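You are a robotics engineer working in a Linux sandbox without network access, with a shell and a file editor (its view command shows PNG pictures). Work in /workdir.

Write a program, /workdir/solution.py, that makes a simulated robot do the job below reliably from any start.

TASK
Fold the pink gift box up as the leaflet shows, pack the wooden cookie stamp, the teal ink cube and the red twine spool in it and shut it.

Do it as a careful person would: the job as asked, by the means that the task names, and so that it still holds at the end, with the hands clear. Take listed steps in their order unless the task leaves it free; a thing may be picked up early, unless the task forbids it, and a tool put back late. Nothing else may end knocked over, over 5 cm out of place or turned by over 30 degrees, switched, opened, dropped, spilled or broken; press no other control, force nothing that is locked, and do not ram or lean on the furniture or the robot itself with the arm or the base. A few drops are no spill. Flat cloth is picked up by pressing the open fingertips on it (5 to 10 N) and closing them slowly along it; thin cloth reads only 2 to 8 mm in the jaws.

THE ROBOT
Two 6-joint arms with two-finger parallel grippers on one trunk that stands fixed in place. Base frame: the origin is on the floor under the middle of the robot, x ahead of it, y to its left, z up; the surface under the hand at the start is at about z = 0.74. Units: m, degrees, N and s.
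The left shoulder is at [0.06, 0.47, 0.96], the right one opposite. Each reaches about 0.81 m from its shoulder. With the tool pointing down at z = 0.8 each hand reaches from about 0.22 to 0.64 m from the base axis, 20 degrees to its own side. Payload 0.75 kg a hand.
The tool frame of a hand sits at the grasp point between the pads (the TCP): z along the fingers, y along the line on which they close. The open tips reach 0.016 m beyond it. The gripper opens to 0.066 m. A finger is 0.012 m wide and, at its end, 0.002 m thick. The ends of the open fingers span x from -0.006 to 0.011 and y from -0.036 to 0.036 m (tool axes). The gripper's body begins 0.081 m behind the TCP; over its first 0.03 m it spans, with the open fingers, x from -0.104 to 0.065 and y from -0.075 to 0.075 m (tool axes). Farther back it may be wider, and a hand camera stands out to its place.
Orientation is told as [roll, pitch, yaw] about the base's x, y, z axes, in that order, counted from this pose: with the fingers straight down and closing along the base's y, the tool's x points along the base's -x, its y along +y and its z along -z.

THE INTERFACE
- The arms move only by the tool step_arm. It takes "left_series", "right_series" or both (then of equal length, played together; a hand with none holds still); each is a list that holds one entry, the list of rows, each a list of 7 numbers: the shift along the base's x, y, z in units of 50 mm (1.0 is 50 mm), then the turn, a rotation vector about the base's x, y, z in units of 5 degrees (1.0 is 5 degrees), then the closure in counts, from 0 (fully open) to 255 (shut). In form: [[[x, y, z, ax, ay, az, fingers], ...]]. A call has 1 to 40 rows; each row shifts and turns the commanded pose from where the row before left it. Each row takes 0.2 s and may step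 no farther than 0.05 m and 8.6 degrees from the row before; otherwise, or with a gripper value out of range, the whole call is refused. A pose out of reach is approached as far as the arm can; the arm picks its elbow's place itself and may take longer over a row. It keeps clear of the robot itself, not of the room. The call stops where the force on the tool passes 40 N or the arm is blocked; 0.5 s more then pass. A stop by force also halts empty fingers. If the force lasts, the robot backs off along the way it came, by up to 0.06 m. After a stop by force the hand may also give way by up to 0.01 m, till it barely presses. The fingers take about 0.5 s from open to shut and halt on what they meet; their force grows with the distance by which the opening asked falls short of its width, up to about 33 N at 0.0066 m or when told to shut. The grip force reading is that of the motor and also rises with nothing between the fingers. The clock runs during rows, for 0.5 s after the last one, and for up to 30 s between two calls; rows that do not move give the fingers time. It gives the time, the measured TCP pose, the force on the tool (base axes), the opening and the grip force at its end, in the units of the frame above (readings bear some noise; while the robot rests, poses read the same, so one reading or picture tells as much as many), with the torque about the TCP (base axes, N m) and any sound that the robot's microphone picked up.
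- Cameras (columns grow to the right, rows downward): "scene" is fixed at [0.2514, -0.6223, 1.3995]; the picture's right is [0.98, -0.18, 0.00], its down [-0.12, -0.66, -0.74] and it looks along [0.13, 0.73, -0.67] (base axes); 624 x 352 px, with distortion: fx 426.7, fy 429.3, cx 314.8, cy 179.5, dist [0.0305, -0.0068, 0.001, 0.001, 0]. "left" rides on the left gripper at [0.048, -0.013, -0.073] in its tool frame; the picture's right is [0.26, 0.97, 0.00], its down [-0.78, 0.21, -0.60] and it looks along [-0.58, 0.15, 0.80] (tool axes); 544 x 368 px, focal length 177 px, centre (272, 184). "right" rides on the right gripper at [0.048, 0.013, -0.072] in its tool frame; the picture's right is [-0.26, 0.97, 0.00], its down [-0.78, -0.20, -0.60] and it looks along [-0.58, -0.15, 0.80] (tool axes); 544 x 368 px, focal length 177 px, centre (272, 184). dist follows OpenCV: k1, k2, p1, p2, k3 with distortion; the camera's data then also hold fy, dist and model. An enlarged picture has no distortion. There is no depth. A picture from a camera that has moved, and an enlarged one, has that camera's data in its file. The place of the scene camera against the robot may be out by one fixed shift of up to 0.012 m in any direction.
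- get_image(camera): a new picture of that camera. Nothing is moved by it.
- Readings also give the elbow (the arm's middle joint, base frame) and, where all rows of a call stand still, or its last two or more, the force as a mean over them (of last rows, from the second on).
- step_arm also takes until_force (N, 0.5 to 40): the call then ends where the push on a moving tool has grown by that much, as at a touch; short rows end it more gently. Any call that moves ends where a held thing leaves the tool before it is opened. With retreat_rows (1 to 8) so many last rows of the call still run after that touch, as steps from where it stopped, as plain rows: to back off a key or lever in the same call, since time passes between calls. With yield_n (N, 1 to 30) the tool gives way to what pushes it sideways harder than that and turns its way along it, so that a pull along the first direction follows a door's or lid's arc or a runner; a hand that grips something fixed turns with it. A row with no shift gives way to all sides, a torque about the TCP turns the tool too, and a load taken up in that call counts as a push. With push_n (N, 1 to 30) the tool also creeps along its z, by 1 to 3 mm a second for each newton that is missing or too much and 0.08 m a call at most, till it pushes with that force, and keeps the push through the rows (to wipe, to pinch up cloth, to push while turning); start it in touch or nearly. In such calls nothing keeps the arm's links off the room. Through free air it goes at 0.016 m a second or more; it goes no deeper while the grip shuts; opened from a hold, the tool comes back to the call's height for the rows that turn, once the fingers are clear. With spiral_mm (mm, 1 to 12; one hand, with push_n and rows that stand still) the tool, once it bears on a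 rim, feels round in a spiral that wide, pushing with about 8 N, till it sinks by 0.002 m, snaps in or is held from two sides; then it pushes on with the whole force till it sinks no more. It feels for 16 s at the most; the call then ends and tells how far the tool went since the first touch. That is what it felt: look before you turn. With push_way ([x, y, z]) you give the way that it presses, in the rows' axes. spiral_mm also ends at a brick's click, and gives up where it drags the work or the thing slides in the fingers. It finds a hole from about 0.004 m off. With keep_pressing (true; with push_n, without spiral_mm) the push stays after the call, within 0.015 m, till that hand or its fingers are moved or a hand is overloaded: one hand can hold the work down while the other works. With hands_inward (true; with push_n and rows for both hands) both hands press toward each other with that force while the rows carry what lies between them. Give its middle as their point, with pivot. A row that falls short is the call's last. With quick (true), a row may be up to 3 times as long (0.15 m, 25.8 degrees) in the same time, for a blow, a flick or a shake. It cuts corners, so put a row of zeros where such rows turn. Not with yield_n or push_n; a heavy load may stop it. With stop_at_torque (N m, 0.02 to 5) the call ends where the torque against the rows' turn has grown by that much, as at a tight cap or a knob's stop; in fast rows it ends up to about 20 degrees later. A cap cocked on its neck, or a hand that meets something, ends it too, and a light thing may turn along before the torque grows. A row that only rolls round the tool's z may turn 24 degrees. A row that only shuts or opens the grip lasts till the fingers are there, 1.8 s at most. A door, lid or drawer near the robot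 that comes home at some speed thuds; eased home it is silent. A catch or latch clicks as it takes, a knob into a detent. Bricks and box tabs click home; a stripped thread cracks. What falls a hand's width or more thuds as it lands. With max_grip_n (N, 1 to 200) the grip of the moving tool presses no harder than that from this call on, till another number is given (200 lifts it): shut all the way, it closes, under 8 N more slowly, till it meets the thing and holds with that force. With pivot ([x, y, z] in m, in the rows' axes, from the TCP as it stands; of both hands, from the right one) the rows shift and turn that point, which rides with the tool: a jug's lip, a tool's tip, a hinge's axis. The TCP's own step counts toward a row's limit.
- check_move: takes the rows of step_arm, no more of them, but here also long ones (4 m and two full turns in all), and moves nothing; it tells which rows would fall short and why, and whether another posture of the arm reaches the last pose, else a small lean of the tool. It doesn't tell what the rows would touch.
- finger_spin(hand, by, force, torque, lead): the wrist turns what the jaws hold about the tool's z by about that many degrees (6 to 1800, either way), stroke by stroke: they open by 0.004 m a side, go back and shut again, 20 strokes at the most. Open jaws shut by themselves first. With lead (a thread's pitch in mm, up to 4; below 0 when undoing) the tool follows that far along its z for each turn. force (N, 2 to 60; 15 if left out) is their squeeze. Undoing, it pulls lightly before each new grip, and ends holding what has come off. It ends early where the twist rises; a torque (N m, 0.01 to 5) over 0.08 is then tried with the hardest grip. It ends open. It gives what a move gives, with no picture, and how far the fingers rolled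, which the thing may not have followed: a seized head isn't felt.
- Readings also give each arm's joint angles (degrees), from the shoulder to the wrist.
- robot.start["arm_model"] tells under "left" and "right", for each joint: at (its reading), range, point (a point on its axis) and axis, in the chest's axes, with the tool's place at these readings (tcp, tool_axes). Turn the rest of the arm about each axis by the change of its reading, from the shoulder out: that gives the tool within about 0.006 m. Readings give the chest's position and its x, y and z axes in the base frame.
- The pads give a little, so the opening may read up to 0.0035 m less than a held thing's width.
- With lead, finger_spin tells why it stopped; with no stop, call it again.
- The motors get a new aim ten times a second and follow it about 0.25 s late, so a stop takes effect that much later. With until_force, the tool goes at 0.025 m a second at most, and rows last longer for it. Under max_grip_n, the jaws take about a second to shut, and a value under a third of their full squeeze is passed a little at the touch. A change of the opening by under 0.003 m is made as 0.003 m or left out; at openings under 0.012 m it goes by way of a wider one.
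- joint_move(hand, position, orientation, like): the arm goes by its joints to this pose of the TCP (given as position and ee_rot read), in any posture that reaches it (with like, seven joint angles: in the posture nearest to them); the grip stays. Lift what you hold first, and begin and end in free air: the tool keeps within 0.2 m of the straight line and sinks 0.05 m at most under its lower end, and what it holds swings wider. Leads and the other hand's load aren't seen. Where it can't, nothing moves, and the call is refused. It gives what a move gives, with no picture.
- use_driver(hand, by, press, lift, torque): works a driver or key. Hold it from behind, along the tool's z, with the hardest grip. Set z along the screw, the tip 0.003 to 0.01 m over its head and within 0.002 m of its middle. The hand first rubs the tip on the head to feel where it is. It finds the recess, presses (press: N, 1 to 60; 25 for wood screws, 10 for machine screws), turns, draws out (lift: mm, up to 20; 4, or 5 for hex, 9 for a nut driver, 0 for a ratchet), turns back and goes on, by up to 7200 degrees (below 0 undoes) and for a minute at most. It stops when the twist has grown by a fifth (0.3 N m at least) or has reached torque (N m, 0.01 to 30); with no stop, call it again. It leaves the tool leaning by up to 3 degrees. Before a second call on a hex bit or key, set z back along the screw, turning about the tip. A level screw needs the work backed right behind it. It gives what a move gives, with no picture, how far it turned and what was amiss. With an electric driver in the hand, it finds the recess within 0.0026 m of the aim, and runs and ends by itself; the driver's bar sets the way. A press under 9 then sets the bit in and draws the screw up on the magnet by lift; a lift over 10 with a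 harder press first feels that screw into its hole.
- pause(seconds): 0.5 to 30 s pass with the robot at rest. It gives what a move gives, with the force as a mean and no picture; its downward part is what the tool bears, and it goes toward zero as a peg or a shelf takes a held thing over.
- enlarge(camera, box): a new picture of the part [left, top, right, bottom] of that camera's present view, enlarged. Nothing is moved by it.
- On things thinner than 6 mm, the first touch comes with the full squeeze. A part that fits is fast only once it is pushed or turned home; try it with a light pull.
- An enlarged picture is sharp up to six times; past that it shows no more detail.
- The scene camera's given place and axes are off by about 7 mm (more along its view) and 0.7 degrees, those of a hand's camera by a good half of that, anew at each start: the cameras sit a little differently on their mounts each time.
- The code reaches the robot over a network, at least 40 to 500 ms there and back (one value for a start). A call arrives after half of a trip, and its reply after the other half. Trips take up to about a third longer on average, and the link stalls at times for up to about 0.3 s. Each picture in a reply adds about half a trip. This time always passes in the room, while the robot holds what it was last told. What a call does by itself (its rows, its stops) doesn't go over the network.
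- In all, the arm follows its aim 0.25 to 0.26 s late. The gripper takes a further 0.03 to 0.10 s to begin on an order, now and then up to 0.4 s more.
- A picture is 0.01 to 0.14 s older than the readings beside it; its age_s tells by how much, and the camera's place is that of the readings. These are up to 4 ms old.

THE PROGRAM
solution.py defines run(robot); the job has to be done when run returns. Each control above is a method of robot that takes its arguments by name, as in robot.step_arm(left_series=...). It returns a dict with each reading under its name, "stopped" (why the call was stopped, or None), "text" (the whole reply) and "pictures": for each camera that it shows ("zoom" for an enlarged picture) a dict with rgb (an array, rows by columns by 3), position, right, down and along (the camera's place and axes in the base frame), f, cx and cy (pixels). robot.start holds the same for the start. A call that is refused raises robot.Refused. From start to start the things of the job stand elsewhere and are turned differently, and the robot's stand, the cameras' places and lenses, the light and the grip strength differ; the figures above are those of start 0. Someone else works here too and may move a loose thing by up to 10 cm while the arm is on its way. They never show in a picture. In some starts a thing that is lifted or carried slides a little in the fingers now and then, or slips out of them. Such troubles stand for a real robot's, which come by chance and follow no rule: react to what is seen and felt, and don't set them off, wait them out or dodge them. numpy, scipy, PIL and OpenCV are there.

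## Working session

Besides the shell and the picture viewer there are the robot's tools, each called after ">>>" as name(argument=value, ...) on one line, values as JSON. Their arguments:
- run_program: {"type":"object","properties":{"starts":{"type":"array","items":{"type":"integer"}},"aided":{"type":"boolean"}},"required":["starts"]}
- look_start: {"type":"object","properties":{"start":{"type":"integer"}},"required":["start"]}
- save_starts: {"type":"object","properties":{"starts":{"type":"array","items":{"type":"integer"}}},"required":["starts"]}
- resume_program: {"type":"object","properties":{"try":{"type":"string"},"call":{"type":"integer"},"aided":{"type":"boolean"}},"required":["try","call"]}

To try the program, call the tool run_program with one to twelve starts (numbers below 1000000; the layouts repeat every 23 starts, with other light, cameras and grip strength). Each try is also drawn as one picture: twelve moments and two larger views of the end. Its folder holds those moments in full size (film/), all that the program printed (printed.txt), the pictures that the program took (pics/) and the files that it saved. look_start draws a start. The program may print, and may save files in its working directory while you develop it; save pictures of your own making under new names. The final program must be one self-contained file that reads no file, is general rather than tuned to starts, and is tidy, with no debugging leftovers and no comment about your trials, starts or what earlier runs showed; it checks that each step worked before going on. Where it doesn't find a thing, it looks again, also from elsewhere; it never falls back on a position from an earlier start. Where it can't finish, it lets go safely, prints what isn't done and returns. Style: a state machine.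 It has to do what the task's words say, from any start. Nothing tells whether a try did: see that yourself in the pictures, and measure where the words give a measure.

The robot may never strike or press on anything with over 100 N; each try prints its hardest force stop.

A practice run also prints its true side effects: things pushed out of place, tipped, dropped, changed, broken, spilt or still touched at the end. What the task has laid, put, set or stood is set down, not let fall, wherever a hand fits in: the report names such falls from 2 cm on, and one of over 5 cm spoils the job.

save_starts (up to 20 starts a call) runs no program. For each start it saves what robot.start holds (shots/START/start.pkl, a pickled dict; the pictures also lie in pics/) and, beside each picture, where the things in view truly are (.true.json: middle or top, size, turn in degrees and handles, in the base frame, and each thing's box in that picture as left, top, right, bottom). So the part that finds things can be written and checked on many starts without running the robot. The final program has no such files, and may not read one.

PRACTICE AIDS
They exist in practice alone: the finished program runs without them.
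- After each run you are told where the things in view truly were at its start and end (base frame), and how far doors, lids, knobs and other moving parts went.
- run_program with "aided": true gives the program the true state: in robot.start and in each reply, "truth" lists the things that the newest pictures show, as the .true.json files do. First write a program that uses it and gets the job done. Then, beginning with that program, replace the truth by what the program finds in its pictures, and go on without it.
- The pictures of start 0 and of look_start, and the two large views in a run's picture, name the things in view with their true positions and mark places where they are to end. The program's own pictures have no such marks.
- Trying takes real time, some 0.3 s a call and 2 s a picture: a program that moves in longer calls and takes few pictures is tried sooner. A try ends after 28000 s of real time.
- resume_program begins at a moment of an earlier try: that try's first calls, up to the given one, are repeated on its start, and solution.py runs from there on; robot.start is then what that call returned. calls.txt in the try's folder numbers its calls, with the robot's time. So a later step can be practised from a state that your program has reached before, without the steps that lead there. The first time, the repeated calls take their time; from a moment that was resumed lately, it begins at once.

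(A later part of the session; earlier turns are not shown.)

```bash
cd /workdir && cat src/g_job.py
```

```text
# The job

def station(x, y, yaw):
    return np.array([x, y, np.radians(yaw)])


BACK_STATION = station(0.295, 0.24, -3)
BACK_MARGIN = 0.078                        # it lies at least so far from the table's edge
FRONT_STATION = station(0.352, 0.245, -62)
EAR_STATIONS = {"left": station(0.368, 0.245, -32), "right": station(0.375, 0.22, -188)}
ROLL_STATIONS = {"left": FRONT_STATION, "right": EAR_STATIONS["right"]}
WING_SPOT = np.array([0.465, 0.35])        # where the left hand can work on the wing at any turn of the blank
BACK_ANGLE, FRONT_ANGLE = 86.3, 87.5       # how these walls stand while the first side is folded over them
SWAYING = ("front", "back", "lid")         # creases that change without being worked on
FAR_EDGE = 0.605                           # the leaflet stands beyond this
RELAYS = [(0.26, -0.04), (0.3, -0.04), (0.26, -0.005), (0.3, -0.005), (0.35, -0.005),
          (0.27, 0.035), (0.31, 0.035), (0.35, 0.035), (0.4, 0.035)]
SEARCH_FOCI = [("right", 0.4, -0.2), ("right", 0.52, -0.14), ("left", 0.36, 0.03), ("left", 0.42, 0.2),
               ("right", 0.35, -0.36), ("left", 0.4, 0.38), ("right", 0.55, -0.3), ("left", 0.24, 0.2)]


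class Job:
    """The state machine: each state does one step, checks it and names the state to follow."""

    TRIES = 10

    def __init__(self, robot):
        self.body = Body(robot)
        self.carton = None
        self.edge = None                       # where the table begins
        self.lenses = {}                       # for each hand a view that is blind only where its fingers are
        self.views = []                        # those of the last look at the box
        self.hold = None                       # the right hand's grip on the lid
        self.wing_holds = {}                   # for each hand that pinches a wing, its course
        self.side = "left"                     # the side that is being folded
        self.clicks = 0                        # how many were heard before that side
        self.folded = False                    # whether both sides have clicked home
        self.places = {}                       # frames of the tops of the items outside the box
        self.unpacked = list(ITEMS)
        self.tumbled = set()                   # items that may lie on any face
        self.sightings = []                    # the looks for those since an item was last handled
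        self.set_down = False                  # whether the present item lies as a hand has put it
        self.visits = Counter()

    def run(self, state=None):
        state = state or self.find_box
        while state:
            state = self.step(state)

    def step(self, state):
        self.stage = (state.__name__, self.side, len(self.unpacked))
        self.visits[self.stage] += 1
        if self.visits[self.stage] > self.TRIES * (3 if state == self.next_item else 1):
            return self.give_up(state)
        try:
            if self.hold and self.hold.arm.gap < 0.001:
                self.let_go()
            return state()
        except Exception as trouble:
            print(f"{state.__name__}: {trouble}")
            self.recover(trouble)
            return self.next_item if state in (self.fetch_item, self.stow_item) else state

    @property
    def attempt(self):
        """How often the present state has been tried before; the count, and what varies with it, starts anew after five."""
        return (self.visits[self.stage] - 1) % 5

    def tries(self, state):
        """How often a state has been entered for the present side and item."""
        return self.visits[state.__name__, self.side, len(self.unpacked)]

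    @property
    def back_station(self):
        return np.r_[max(BACK_STATION[0], self.edge + BACK_MARGIN), BACK_STATION[1:]]

    # Seeing

    def observe(self, changes=None, place=None, arm=None):
        """Measure the box. Changes give, for each crease that was worked on, its likely, least and greatest angle."""
        arm, changes = arm or self.body.left, changes or {}
        expected = self.carton.bent({name: angles[0] for name, angles in changes.items()})
        self.carton = expected = expected if place is None else expected.moved(place)
        doubts, self.views = {name: angles[1:] for name, angles in changes.items() if angles[1:]}, []
        for pose in self.vantages(arm, expected, list(doubts)):
            self.views.append(self.body.look_from(arm, pose, self.carton))
            fit, seen = track(self.views, expected, doubts)
            self.carton = expected.moved(seen.place).bent({name: seen.angles[name] for name in (*changes, *SWAYING)})
            if fit > 0.7 and all(abs(seen.angles[name] - expected.angles[name]) < 25
                                 and agreement(self.views, seen, [name])[0] > 0.6 for name in doubts if name in seen.shown):
                break
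        if fit < 0.35:
            self.carton = expected
            raise Trouble("the box is not to be seen")
        return self.carton.angles

    def vantages(self, arm, carton, names):
        """Three poses, well apart, from which a hand sees the box and the named creases best."""
        middles = [apply(carton.flap(name), [0.03, 0, 0]) for name in names]
        focus = np.mean([apply(carton.base, [0, 0, 0.03])] * max(len(names), 1) + middles, 0)
        lens = self.lenses[arm]
        options = list(self.body.lookouts(arm, carton, [focus], (14, 36), [0.215]))
        if len(options) < 6:
            options += self.body.lookouts(arm, carton, [focus], (25, 48, 60), [0.26])
        rated = sorted(options, key=lambda option: np.log(vagueness(lens, lens.riding(option[0]), carton, names))
                       + 0.4 * np.abs(option[1] - arm.aim).max())
        chosen = []
        for pose, _ in rated:
            if all(apart(pose, other)[0] > 0.08 for other in chosen):
                chosen.append(pose)
        return chosen[:3]

    def overview(self, side, x, y, span=0.15):
        """A hand's view that shows as much as may be of the table around a point."""
        def shortfall(option):
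            pose, q = option
            hidden = 1 - lens.shows(lens.project(area, lens.riding(pose))).mean()
            return 4 * hidden + pose[2, 2] + 2 * pose[2, 3] + 0.1 * np.abs(q - arm.aim).max()

        arm = self.body.arms[side]
        lens, steps = self.lenses[arm], np.linspace(-span, span, 7)
        area = np.array(list(product(x + steps, y + steps, [TABLE])))
        options = self.body.lookouts(arm, self.carton, [[x, y, TABLE]], (8, 24, 40), (0.2, 0.29))
        return self.body.look_from(arm, min(options, key=shortfall)[0], self.carton)

    def spot(self, view, item, centre, span, least=0.55):
        """Note where a view shows an item, if it does."""
        score, place = spot_item(view, item, np.array([*centre[:2], TABLE + ITEM_HEIGHT + 0.002]), span)
        if item in self.tumbled and view not in self.sightings:
            view.blind = self.lenses[view.arm].blind
            self.sightings.append(view)
        if item in self.tumbled and score < 0.95:
            taken = [apply(self.carton.base, np.r_[other.spot, 0] * MM) for other in ITEMS if other not in self.unpacked]
            taken += [spot[:3, 3] for other, spot in self.places.items() if other != item]
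            block = spot_block(self.sightings[-3:], item, self.carton, centre, span, taken)
            score, place = block if block[0] > least + 0.07 else (score, place)
        if score > least:
            self.places[item] = place
        return score > least

    def seek(self, items):
        """Look over the table till some items are found."""
        for side, x, y in SEARCH_FOCI:
            view = self.overview(side, x, y)
            items = [item for item in items if not self.spot(view, item, (x, y), 240)]
            self.fence()
            if items or side == "right":
                self.body.park(self.body.arms[side], self.carton)
            if not items:
                return
        self.tumbled.update(items)
        raise Trouble(f"the {items[0].name} is not to be seen")

    def fence(self, but=None):
        """Keep the arms clear of the items on the table."""
        self.body.blocks = [(place, np.array([0.022, 0.022, 0.003])) for item, place in self.places.items() if item != but]

    # Holding and moving the box

    def bring(self, place):
        """See that the box, with its lid up, stands at a station."""
        for _ in range(3):
            off = np.abs(self.carton.place - place)
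            if off[:2].max() < 0.022 and off[2] < np.radians(7):
                break
            if self.hold and off[2] < np.radians(45):
                self.hold.shift(self.carton.place, place, 12)
            else:
                self.let_go()
                with self.handwork():
                    carry(self.body, self.carton, [place])
            self.observe({"back": (self.carton.angles["back"], 50, 100)} if not self.hold else {}, place)

    def take_lid(self, force, height=48):
        """The right hand grips the lid over the wing that faces it."""
        if not self.hold:
            side = "left" if self.side == "right" else "right"
            self.body.park(self.body.left, self.carton)
            self.hold = grip_lid(self.body, self.carton, side, force, height)
            self.body.wary = False
            if not 0.001 < self.body.right.gap < 0.006:
                self.let_go()
                raise Trouble("the right hand has missed the lid")
            return True

    def square_back(self):
        """Stand the back wall just short of upright: else its ears, or its own edge, get in the way of a side."""
        aim = BACK_ANGLE + np.where(self.carton.angles["back"] < BACK_ANGLE, 3, -1)
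        for _ in range(4):
            if self.side == "right" or abs(self.carton.angles["back"] - BACK_ANGLE) < 2.3:
                break
            pull_upright(self.hold, self.carton, aim)
            aim += BACK_ANGLE - self.observe({"back": (BACK_ANGLE, 70, 100), "lid": (3,)})["back"]

    def square_front(self):
        """The same for the front wall. For the second side, the first holds both walls."""
        aim = FRONT_ANGLE
        for _ in range(4):
            if self.side == "right" or abs(self.carton.angles["front"] - FRONT_ANGLE) < 2.3:
                break
            stand_front_wall(self.body, self.carton, aim)
            aim += FRONT_ANGLE - self.observe({"front": (FRONT_ANGLE, 70, 100)})["front"]

    def let_go(self, park=True):
        if self.hold:
            hold, self.hold = self.hold, None
            hold.let_go(0.1)
            self.body.wary = not self.wing_holds
            if park:
                self.body.park(self.body.right, self.carton)

    def clear_hand(self, arm):
        """Open a hand and draw it back."""
        self.body.press(arm, 0 * Z)
        self.body.squeeze(arm, min(arm.gap + 0.025, OPEN_GAP), 3)
        self.body.move(arm, [raised(backed(arm.target, 0.04), 0.02)], 0.06)

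    def free_hands(self):
        for arm in self.body.arms.values():
            if arm not in self.wing_holds and not (self.hold and arm is self.hold.arm):
                with suppress(Trouble):
                    self.clear_hand(arm)

    @contextmanager
    def handwork(self):
        """Trouble at the work frees the hands; the state's own check then tells how far the work has got."""
        try:
            yield
        except Moved:
            raise
        except Trouble as trouble:
            print(f"{self.stage[0]}: {trouble}")
            self.free_hands()

    def recover(self, trouble):
        """Free the working hands and measure the box anew."""
        try:
            if not isinstance(trouble, Moved):
                self.free_hands()
            if len(self.lenses) == 2:
                arm = self.body.right if self.body.left in self.wing_holds else self.body.left
                self.observe(arm=arm)
        except Exception as further:
            print(f"recovering: {further}")

    def give_up(self, state):
        for arm in self.body.arms.values():
            try:
                self.clear_hand(arm)
                self.body.park(arm, self.carton)
            except Exception as trouble:
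                print(f"letting go: {trouble}")
        rest = ["folding the box"] * (not self.folded) + [f"packing the {item.name}" for item in self.unpacked]
        print(f"Not done: {', '.join([*rest, 'shutting the lid'])}. The step {state.__name__} did not work.")

    # States

    def find_box(self):
        views = [self.body.look(camera) for camera in ("scene", *SIDES)]
        carton = sweep(views, Carton((0.38, 0.12, 0)), PANELS, 0.3, 180, 0.03)
        self.carton = sweep(views, carton, PANELS, 0.05, 12, 0.01)
        return self.calibrate

    def calibrate(self):
        """Both hands look at the flat blank from many sides, which tells where hands and cameras truly are."""
        body, found, taken = self.body, [], []
        for arm in (body.right, body.left):
            body.park(body.other(arm), self.carton)
            foci = apply(self.carton.base, np.array([(0, 130, 0), (-30, 60, 0), (130, 70, 0)]) * [MM, sign_of(arm.side) * MM, 0])
            options = list(body.lookouts(arm, self.carton, foci, (8, 28, 45), (0.1, 0.17)))
            views = [body.look_from(arm, pose, self.carton) for pose in spread_out(options, arm.aim, 7)]
            found += [rims for view in views if (rims := lock_on(view, self.carton))]
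            self.lenses[arm] = copy(views[0])
            self.lenses[arm].blind = np.minimum.reduce([view.blind for view in views])
            taken += views
        place, misfit = calibrate([body.left, body.right], found, self.carton.place)
        if misfit > 0.45 or min(sum(rims.view.arm is arm for rims in found) for arm in self.lenses) < 5:
            self.lenses.clear()
            return self.find_box
        for view in (*taken, *self.lenses.values()):
            view.pose = view.corrected(view.arm.offset, view.arm.mount)
        self.carton, self.edge = Carton(place), table_edge(taken)
        return self.find_items

    def find_items(self):
        self.seek(ITEMS)
        return self.lay_out

    def lay_out(self):
        """Drag the blank till its left wing is in easy reach."""
        body, carton = self.body, self.carton
        way = WING_SPOT - apply(carton.base, [0.18, 0.106, 0])[:2]
        ahead = FAR_EDGE - apply(carton.base, np.c_[OUTLINE, 0 * OUTLINE[:, 0]])[:, 0].max()
        way[0] = np.clip(way[0], min(self.edge + BACK_MARGIN - carton.place[0], 0), max(ahead, 0))
        costs = []
        for courses in (pinch_courses(carton, "left wing", 54.5, -11, 40), wing_courses(carton, self.back_station)):
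            body.choose(body.left, courses, carton, PANELS, 4)
            costs.append(body.cost)
        if max(costs) < 0.25 or np.linalg.norm(way) < 0.02:
            return self.crease_wing
        place = carton.place + [*way, 0]
        with self.handwork():
            drag(body, carton, [place])
        self.observe(place=place)
        return self.lay_out

    def crease_wing(self):
        with self.handwork():
            pinch_up(self.body, self.carton, "left wing", 54.5, -11, 40, self.attempt)
        angles = self.observe({"left wing": (20, 0, 40)})
        return self.raise_back if angles["left wing"] > 14 else self.lay_out

    def raise_back(self):
        course = grip_wing(self.body, self.carton, self.back_station)
        if course:
            self.carton = Carton(self.back_station, {"back": 76})
            with self.handwork():
                raise_back_wall(self.body, course, self.back_station)
            self.body.park(self.body.right, self.carton)
        angles = self.observe({"back": (self.carton.angles["back"], 0, 100), "left wing": (0 if course else 20, -10, 40)})
        if angles["back"] > 62 - 6 * self.attempt:
            return self.crease_front
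        return self.raise_back if angles["back"] > 12 else self.crease_wing

    def crease_front(self):
        self.let_go()
        self.bring(FRONT_STATION)
        rest = self.carton.angles["front"]
        with self.handwork():
            pinch_up(self.body, self.carton, "front", 62.7, -15, 24 if rest < 5 else 34, self.attempt * (rest < 5))
        angles = self.observe({"front": (rest + 10, 0, 45), "back": (self.carton.angles["back"], 50, 90)})
        return self.erect_front if angles["front"] > 15 else self.crease_front

    def erect_front(self):
        if self.take_lid(16):
            self.observe({"back": (self.carton.angles["back"], 50, 90)})
        with self.handwork():
            erect_front_wall(self.body, self.carton)
        front = self.observe({"front": (63, 0, 90)})["front"]
        return self.set_front if front > 45 else self.erect_front if front > 12 else self.crease_front

    def set_front(self):
        self.take_lid(16)
        with self.handwork():
            push_front_wall(self.body, self.carton, 155 + 3 * self.attempt)
        ears = {side + " front ear": (-30, -60, 0) for side in SIDES}
        if self.observe({"front": (90, 50, 110)} | ears)["front"] < 86:
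            return self.set_front
        return self.fold_back_ear

    def fold_ear(self, end):
        """Tells whether the ear stays in."""
        self.bring(EAR_STATIONS[self.side])
        self.take_lid(12)
        self.square_back()
        name = f"{self.side} {end} ear"
        with self.handwork():
            push_ear(self.body, self.body.left, self.carton, self.side, end, 156 + 4 * min(self.attempt, 2))
        return self.observe({name: (85, -45, 105)})[name] > 72

    def fold_back_ear(self):
        return self.fold_front_ear if self.fold_ear("back") else self.fold_back_ear

    def fold_front_ear(self):
        return self.curl_side if self.fold_ear("front") else self.fold_front_ear

    def curl_side(self):
        self.take_lid(12)
        with self.handwork():
            curl_side(self.body, self.hold, self.carton, self.side)
        outer, top, inner = side_panels_of(self.side)[:3]
        angles = self.observe({outer: (50, 0, 80), top: (22, 0, 50), inner: (0, -15, 30)})
        return self.square_walls if angles[outer] > 35 and angles[top] + angles[inner] > 8 else self.curl_side

    def square_walls(self):
        self.bring(ROLL_STATIONS[self.side])
        self.take_lid(12)
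        self.square_back()
        self.square_front()
        return self.roll_side

    def roll_side(self):
        outer, top, inner, *ears = side_panels_of(self.side)
        if self.body.clicks == self.clicks:
            with self.handwork():
                roll_side(self.body, self.carton, self.side)
        if self.body.clicks == self.clicks:
            self.observe({outer: (60, 20, 95), top: (50, 0, 100), inner: (45, -10, 110)})
            return self.square_walls
        rolled = {outer: (90,), top: (85,), inner: (95,), "front": (90,), "back": (90,)} | {ear: (90,) for ear in ears}
        self.observe(rolled)
        self.let_go()
        if self.side == "right":
            self.folded = True
            return self.next_item
        self.side, self.clicks = "right", self.body.clicks
        self.observe()
        return self.fold_back_ear

    def next_item(self):
        """Decide what the first unpacked item needs. One that has fallen into the box is set down properly, if it can be."""
        if not self.unpacked:
            return self.crease_tuck
        item = self.unpacked[0]
        if item not in self.places:
            self.seek([item])
        place = self.places[item]
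        self.fence(item)
        if inside(self.carton, place):
            if not self.set_down and self.tries(self.stow_item) < 5 and self.stow_cost(item, place) < 12:
                return self.stow_item
            self.places.pop(self.unpacked.pop(0))
            self.set_down = False
            return self.next_item
        failures = max(self.tries(self.stow_item) - self.tries(self.fetch_item), 0)
        if self.set_down or (cost := self.stow_cost(item, place) + 0.5 * failures) < 0.7:
            return self.stow_item
        self.body.choose(self.body.right, fetch_courses(item, place, [(RELAYS[1], 0)]), self.carton)
        return self.stow_item if cost < self.body.cost else self.fetch_item

    def stow_cost(self, item, place):
        self.body.choose(self.body.left, stow_courses(item, place, self.carton), self.carton)
        return self.body.cost

    def reach_item(self, arm, item, courses):
        """Hover over an item till a look bears out its place; gives the course, or None if it is elsewhere."""
        self.set_down = False
        for _ in range(3):
            before = self.places.pop(item)
            course = self.body.travel(arm, courses(before), self.carton)
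            view = self.body.look(arm.side)
            if not (self.spot(view, item, before[:3, 3], 130) or self.spot(view, item, before[:3, 3], 4, 0.28)):
                return None
            if apart(before, self.places[item])[0] > 0.04:
                return None
            if apart(before, self.places[item])[0] < 0.012:
                return self.body.travel(arm, courses(self.places[item]), self.carton)

    def move_item(self, arm, item, course):
        """Take an item along a course, and note where it is if that has worked."""
        grasp, self.sightings = inverse(self.places.pop(item)) @ course.grip[0].pose, []
        self.set_down = transfer(self.body, arm, course)
        if self.set_down:
            self.places[item] = course.leave[0].pose @ inverse(grasp)
        else:
            self.tumbled.add(item)

    def fetch_item(self):
        body, item = self.body, self.unpacked[0]
        body.park(body.left, self.carton)
        body.park(body.right, self.carton)
        spots = [spot for spot in RELAYS if spot[0] > self.edge + 0.04]
        relays = product(spots, range(-30, 60, 15 if item.width == item.size else 30))
        relays = sorted(relays, key=lambda relay: self.stow_cost(item, relayed(item, self.places[item], *relay)))
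        view = self.overview("right", 0.33, 0, 0.1)
        relays = [(spot, spin) for spot, spin in relays if bare_table(view, spot)][:5]
        if not relays:
            raise Trouble("there is no free spot between the hands")
        if course := self.reach_item(body.right, item, lambda place: fetch_courses(item, place, relays)):
            self.move_item(body.right, item, course)
        body.park(body.right, self.carton)
        return self.next_item

    def stow_item(self):
        body, item = self.body, self.unpacked[0]
        self.observe()
        self.bring(ROLL_STATIONS["right"])
        if course := self.reach_item(body.left, item, lambda place: stow_courses(item, place, self.carton)):
            self.move_item(body.left, item, course)
            goal = self.places.pop(item, None)
            view = self.overview("left", *apply(self.carton.base, [-0.02, 0, 0])[:2], 0.06)
            if track([view], self.carton, {})[0] < 0.6:
                self.observe()
            if not self.spot(view, item, self.carton.place, 130) and self.set_down:
                self.spot(view, item, goal[:3, 3], 8, 0.28)
        return self.next_item

    def crease_tuck(self):
        self.observe()
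        self.bring(ROLL_STATIONS["right"])
        if self.take_lid(10, 92):
            self.observe()
        with self.handwork():
            bend_tuck(self.body, self.carton)
        return self.fold_right_wing if self.observe({"tuck": (60, 0, 100)})["tuck"] > 40 else self.crease_tuck

    def fold_wing(self, arm, side, force):
        """Pinch a wing flat and hold the box by it, in place of the other hand; tells whether that worked."""
        name, other = side + " wing", self.body.other(arm)
        course, load = flatten_wing(self.body, arm, self.carton, side), other.push
        if 0.0045 < arm.gap < 0.011:
            self.body.press(other, 0 * Z)
            self.body.press(arm, -force * Z)
        if 0.0045 < arm.gap < 0.011:
            self.wing_holds[arm], self.carton = course, self.carton.bent({name: 172})
            return True
        self.body.press(arm, 0 * Z)
        self.body.press(other, load)
        self.body.go({arm: course.release + course.leave}, 0.06)
        self.observe({name: (-8 - 8 * self.attempt,)}, arm=arm)
        self.carton = self.carton.bent({name: min(self.carton.angles[name], -8 - 8 * self.attempt)})
        return False

    def release_wing(self, arm, side):
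        course = self.wing_holds.pop(arm)
        self.body.press(arm, 0 * Z)
        self.body.go({arm: course.release + course.leave}, 0.06)
        self.carton = self.carton.bent({side + " wing": 104})

    def fold_right_wing(self):
        if not self.fold_wing(self.body.left, "right", 16):
            return self.fold_right_wing
        self.let_go(park=False)
        self.observe(arm=self.body.right)
        return self.fold_left_wing

    def fold_left_wing(self):
        if not self.fold_wing(self.body.right, "left", 8):
            return self.fold_left_wing
        self.release_wing(self.body.left, "right")
        self.observe({"right wing": (104, 60, 120), "tuck": (self.carton.angles["tuck"], 30, 100)})
        return self.shut_lid

    def shut_lid(self):
        body = self.body
        course = grip_corner(body, self.carton)
        if body.left.gap < 0.015:
            raise Trouble("the left hand has missed the tuck")
        if self.wing_holds:
            self.release_wing(body.right, "left")
        self.carton = self.carton.bent({"lid": 90, "tuck": 90})
        with self.handwork():
            swing_lid_shut(body, course)
        body.park(body.right, self.carton)
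        return self.check_lid

    def check_lid(self):
        if self.observe({"lid": (90, 0, 95)})["lid"] < 80:
            self.observe({"tuck": (65, 30, 115), "lid": (self.carton.angles["lid"], 0, 80)})
            return self.shut_lid
        shut = unexplained(self.views, self.carton) < 0.03
        if not shut and not self.attempt:
            return self.check_lid
        self.body.park(self.body.left, self.carton)
        print("The box is packed and shut." if shut else "Not done: the lid is down, but a flap sticks out.")


def spread_out(options, start, count):
    """Of some poses with their joint angles, so many that differ most, in an order that keeps the way short."""
    angles = np.array([q for _, q in options])
    weighted = angles * [2, 2, 2, 1, 1.3, 0.6]
    picks = [cdist([start], angles).argmin()]
    while len(picks) < count:
        picks.append(cdist(weighted[picks], weighted).min(0).argmax())
    order = picks[:1]
    while len(order) < len(set(picks)):
        order.append(min(set(picks) - set(order), key=lambda k: np.abs(angles[k] - angles[order[-1]]).max()))
    return [options[k][0] for k in order]


def run(robot):
    Job(robot).run()
```

```bash
cd /workdir; cat dev/dj.py; cat dev/stub.py; cat dev/prefold.py
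```

```text
"""Job with logging: compares vision with the truth (if aided), snapshots each state for resuming."""
import sys; sys.path.insert(0,'/workdir/dev')
import dv
from dv import *
from vt import diff
def short(c,names=None): return ' '.join('%s=%.0f'%(ABBR[n],c.angles[n]) for n in (names or ABBR) if names or abs(c.angles[n])>1.5)+' |%.0f %.0f %.0f'%tuple(c.place*[1e3,1e3,57.3])
_track=dv.track; TR=[]
def track(views,carton,doubts):
    r=_track(views,carton,doubts); TR.append(r[0]); return r
dv.track=track
_agree=dv.agreement; AG=[]
def agreement(views,carton,names,reach=2):
    r=_agree(views,carton,names,reach)
    if reach==3: AG.append('%.2f/%d'%r)
    return r
dv.agreement=agreement
_cal=dv.calibrate
def calibrate(arms,found,place):
    r=_cal(arms,found,place); print('  calib',len(found),'misfit %.2f'%r[1],[np.degrees(a.offset).round(1).tolist() for a in arms]); return r
dv.calibrate=calibrate
def clock(R): return next((l[2]['t'] for l in R.log[::-1] if 't' in l[2]),0)
class DevJob(Job):
    G=None; use_truth=False; until=None
    def setup(s): s.obs=[]; s.snaps={}; s.last={}; s.t0=time.time()
    def step(s,state):
        R=s.body.robot; s.body.robot=None
        s.snaps[R.n]=pickle.dumps(({k:v for k,v in vars(s).items() if k not in('obs','snaps','use_truth','until','lenses','views','sightings')},state.__name__,R.T,[(a.side,i) for i,a in enumerate(s.lenses)]))
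        s.body.robot=R; s.head='[%d %ds] %s'%(R.n,clock(R),state.__name__)
        if state.__name__ in(s.until if isinstance(s.until,tuple) else (s.until,)): print(s.head,'STOP'); return None
        if state.__name__ not in('next_item',): print(s.head)
        nxt=Job.step(s,state)
        if state.__name__=='calibrate' and 'box' in R.T and nxt==s.find_items:
            s.G=gauge_of(R,s.carton.place); print('  gauge',(apply(s.G,[.35,.2,0])-[.35,.2,0])[:2]*1e3)
        if state.__name__=='calibrate': pickle.dump({a.side:{k:v for k,v in vars(l).items() if k!='arm'} for a,l in s.lenses.items()},open('lenses.pkl','wb')); s.lens_file=os.path.abspath('lenses.pkl')
        return nxt
    def recover(s,trouble):
        if not isinstance(trouble,Trouble): import traceback; print(''.join(traceback.format_exception(trouble)[-3:]))
        Job.recover(s,trouble)
    def observe(s,changes=None,place=None,arm=None):
        R=s.body.robot; before=s.carton; n0=R.n; del TR[:]
        try: Job.observe(s,changes,place,arm)
        finally:
            c=s.carton; t=None; seen={}
            for l in R.log[len(R.log)-(R.n-n0):]:
                if l[0]=='get_image': seen.update({SHORT(x['name']):x for x in l[2].get('truth',[])})
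            if s.G is not None and seen:
                R.seen=seen; t=truth(R,s.G); t=Carton(t.place+[0,0,2*np.pi*round((c.place[2]-t.place[2])/2/np.pi)],{n:t.angles[n] if tname(n) in seen else c.angles[n] for n in PANELS if n!='base'})
            ref=t or c; names=[n for n in ABBR if abs(ref.angles[n]-s.last.get(n,0))>2.5 or n in(changes or{}) and changes[n][1:]]
            s.last.update({n:ref.angles[n] for n in names})
            print('    ',short(ref,names) if names else short(ref,['back']),'tilt%d'%seen['box']['tilt'] if seen.get('box',{}).get('tilt') else '','~',' '.join('%.2f'%x for x in TR),('err '+diff(c,t,seen,3)) if t else '',*(['chk']+AG if AG else [])); del AG[:]
            s.obs.append(dict(n0=n0,n=R.n,before=(before.place,before.angles),changes=changes,place=place,truth=t and (t.place,t.angles),seen=set(seen)))
            if t and s.use_truth: s.carton=t
        return s.carton.angles
    def spot(s,view,item,centre,span,least=.55):
        R=s.body.robot; t=R.seen.get(SHORT(item.name)); sc=spot_item(view,item,np.array([*centre[:2],TABLE+ITEM_HEIGHT+.002]),span)[0]; del BL[:]
        ok=Job.spot(s,view,item,centre,span,least); P=s.places.get(item) if ok else None; e=''
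        if t and s.G is not None: e=('err %.0f %.0f yaw %.0f'%(*(P[:2,3]-apply(s.G,t['centre'])[:2])*1e3,(np.degrees(np.arctan2(P[1,0],P[0,0]))-t['yaw']+45)%90-45) if ok else 'MISSED %s'%t['centre'])+' tilt%d'%t['tilt']
        print('    ',R.n,item.name.split()[-1],'%.2f'%sc,*BL,(P[:3,3]*1e3).round() if ok else '',e)
        return ok
BL=[]; _sb=dv.spot_block
def spot_block(*a):
    r=_sb(*a); BL.append('blk %.2f'%r[0]); return r
dv.spot_block=spot_block
class Tee:
    "everything goes to trace.txt, only anomalies to the run's output"
    def __init__(s): s.out=sys.stdout; s.f=open('trace.txt','w'); s.buf=''; s.n=0
    def write(s,t):
        s.f.write(t); s.f.flush(); s.buf+=t
        while '\n' in s.buf:
            l,s.buf=s.buf.split('\n',1)
            if re.search(r'^[a-z_ ]+: |Not done|The box is|force on the tool|blocked|end, real|Error',l):
                s.n+=1
                if s.n<8 or 'end, real' in l or 'Not done' in l: s.out.write(l[:110]+'\n')
    def flush(s): s.out.flush()
def play(robot,resume=None,use_truth=False,until=None,state=None,prepare=None,quiet=False):
    R=Logged(robot)
    if quiet and real(robot): sys.stdout=Tee()
    if resume:
        d=rundir(resume[0]); V,name,T,_=pickle.loads(pickle.load(open(d+'/snaps.pkl','rb'))[resume[1]])
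        J=DevJob.__new__(DevJob); vars(J).update(V); J.body.robot=R; R.n=resume[1]; R.T={**T,**R.T}; J.lenses={}; J.sightings=[]
        for side,v in pickle.load(open(J.lens_file,'rb')).items():
            l=View.__new__(View); vars(l).update(v); l.arm=J.body.arms[side]; J.lenses[l.arm]=l
        last=J.last; J.setup(); J.last=last; first=getattr(J,state or name)
    else: J=DevJob(R); J.setup(); first=None
    J.use_truth,J.until=use_truth,until
    if prepare: prepare(J)
    try: J.run(first)
    finally:
        print('[%d %ds] end, real %ds'%(R.n,clock(R),time.time()-J.t0))
        if real(robot): R.save(); pickle.dump(J.snaps,open('snaps.pkl','wb')); pickle.dump(J.obs,open('obs.pkl','wb'))
    return J
import sys; sys.path.insert(0,'/workdir/dev')
from dj import *
def run(robot): play(robot,quiet=True)
"""front wall before and in each first fold"""
import sys; sys.path.insert(0,'/workdir/dev')
from dv import *
for d in sorted(glob.glob('/workdir/runs/[01]*')):
    if int(os.path.basename(d)[:3])<int(sys.argv[1]) or not os.path.exists(d+'/trace.txt') or not glob.glob(d+'/log*.pkl'): continue
    tr=open(d+'/trace.txt').read(); st=[(int(a),b) for a,b in re.findall(r'^\[(\d+) \d+s\] (\w+)',tr,re.M)]
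    rolls=[k for k,(n,s) in enumerate(st) if s=='roll_side']
    if not rolls or st[0][1]!='find_box': continue
    log=load_log(d); out=[]
    for k in rolls:
        n=st[k][0]; A={}
        for l in log[:n]: A.update({SHORT(t['name']):t for t in l[2].get('truth',[])})
        pre={x:A.get(x,{}).get('now',-9) for x in('front','back')}
        m=next((j for j in range(n,len(log)) if log[j][0]=='pause' and log[j][1]['seconds']==3),None)
        if m is None: continue
        for l in log[n:m+1]: A.update({SHORT(t['name']):t for t in l[2].get('truth',[])})
        s='left' if not out or len(rolls)>2 and A.get(tname('right outer'),{}).get('now',0)<20 else 'right'
        g=lambda x:A.get(x,{}).get('now',-9)
        out.append('%s%s F%.1f>%.1f B%.1f>%.1f t%.0f i%.0f'%(s[0],'N' if st[k-2][1]=='square_walls' else ' ',pre['front'],g('front'),pre['back'],g('back'),g(tname(s+' top')),g(tname(s+' inner'))))
    print(os.path.basename(d).replace('_start','.').ljust(6),' | '.join(out))
```

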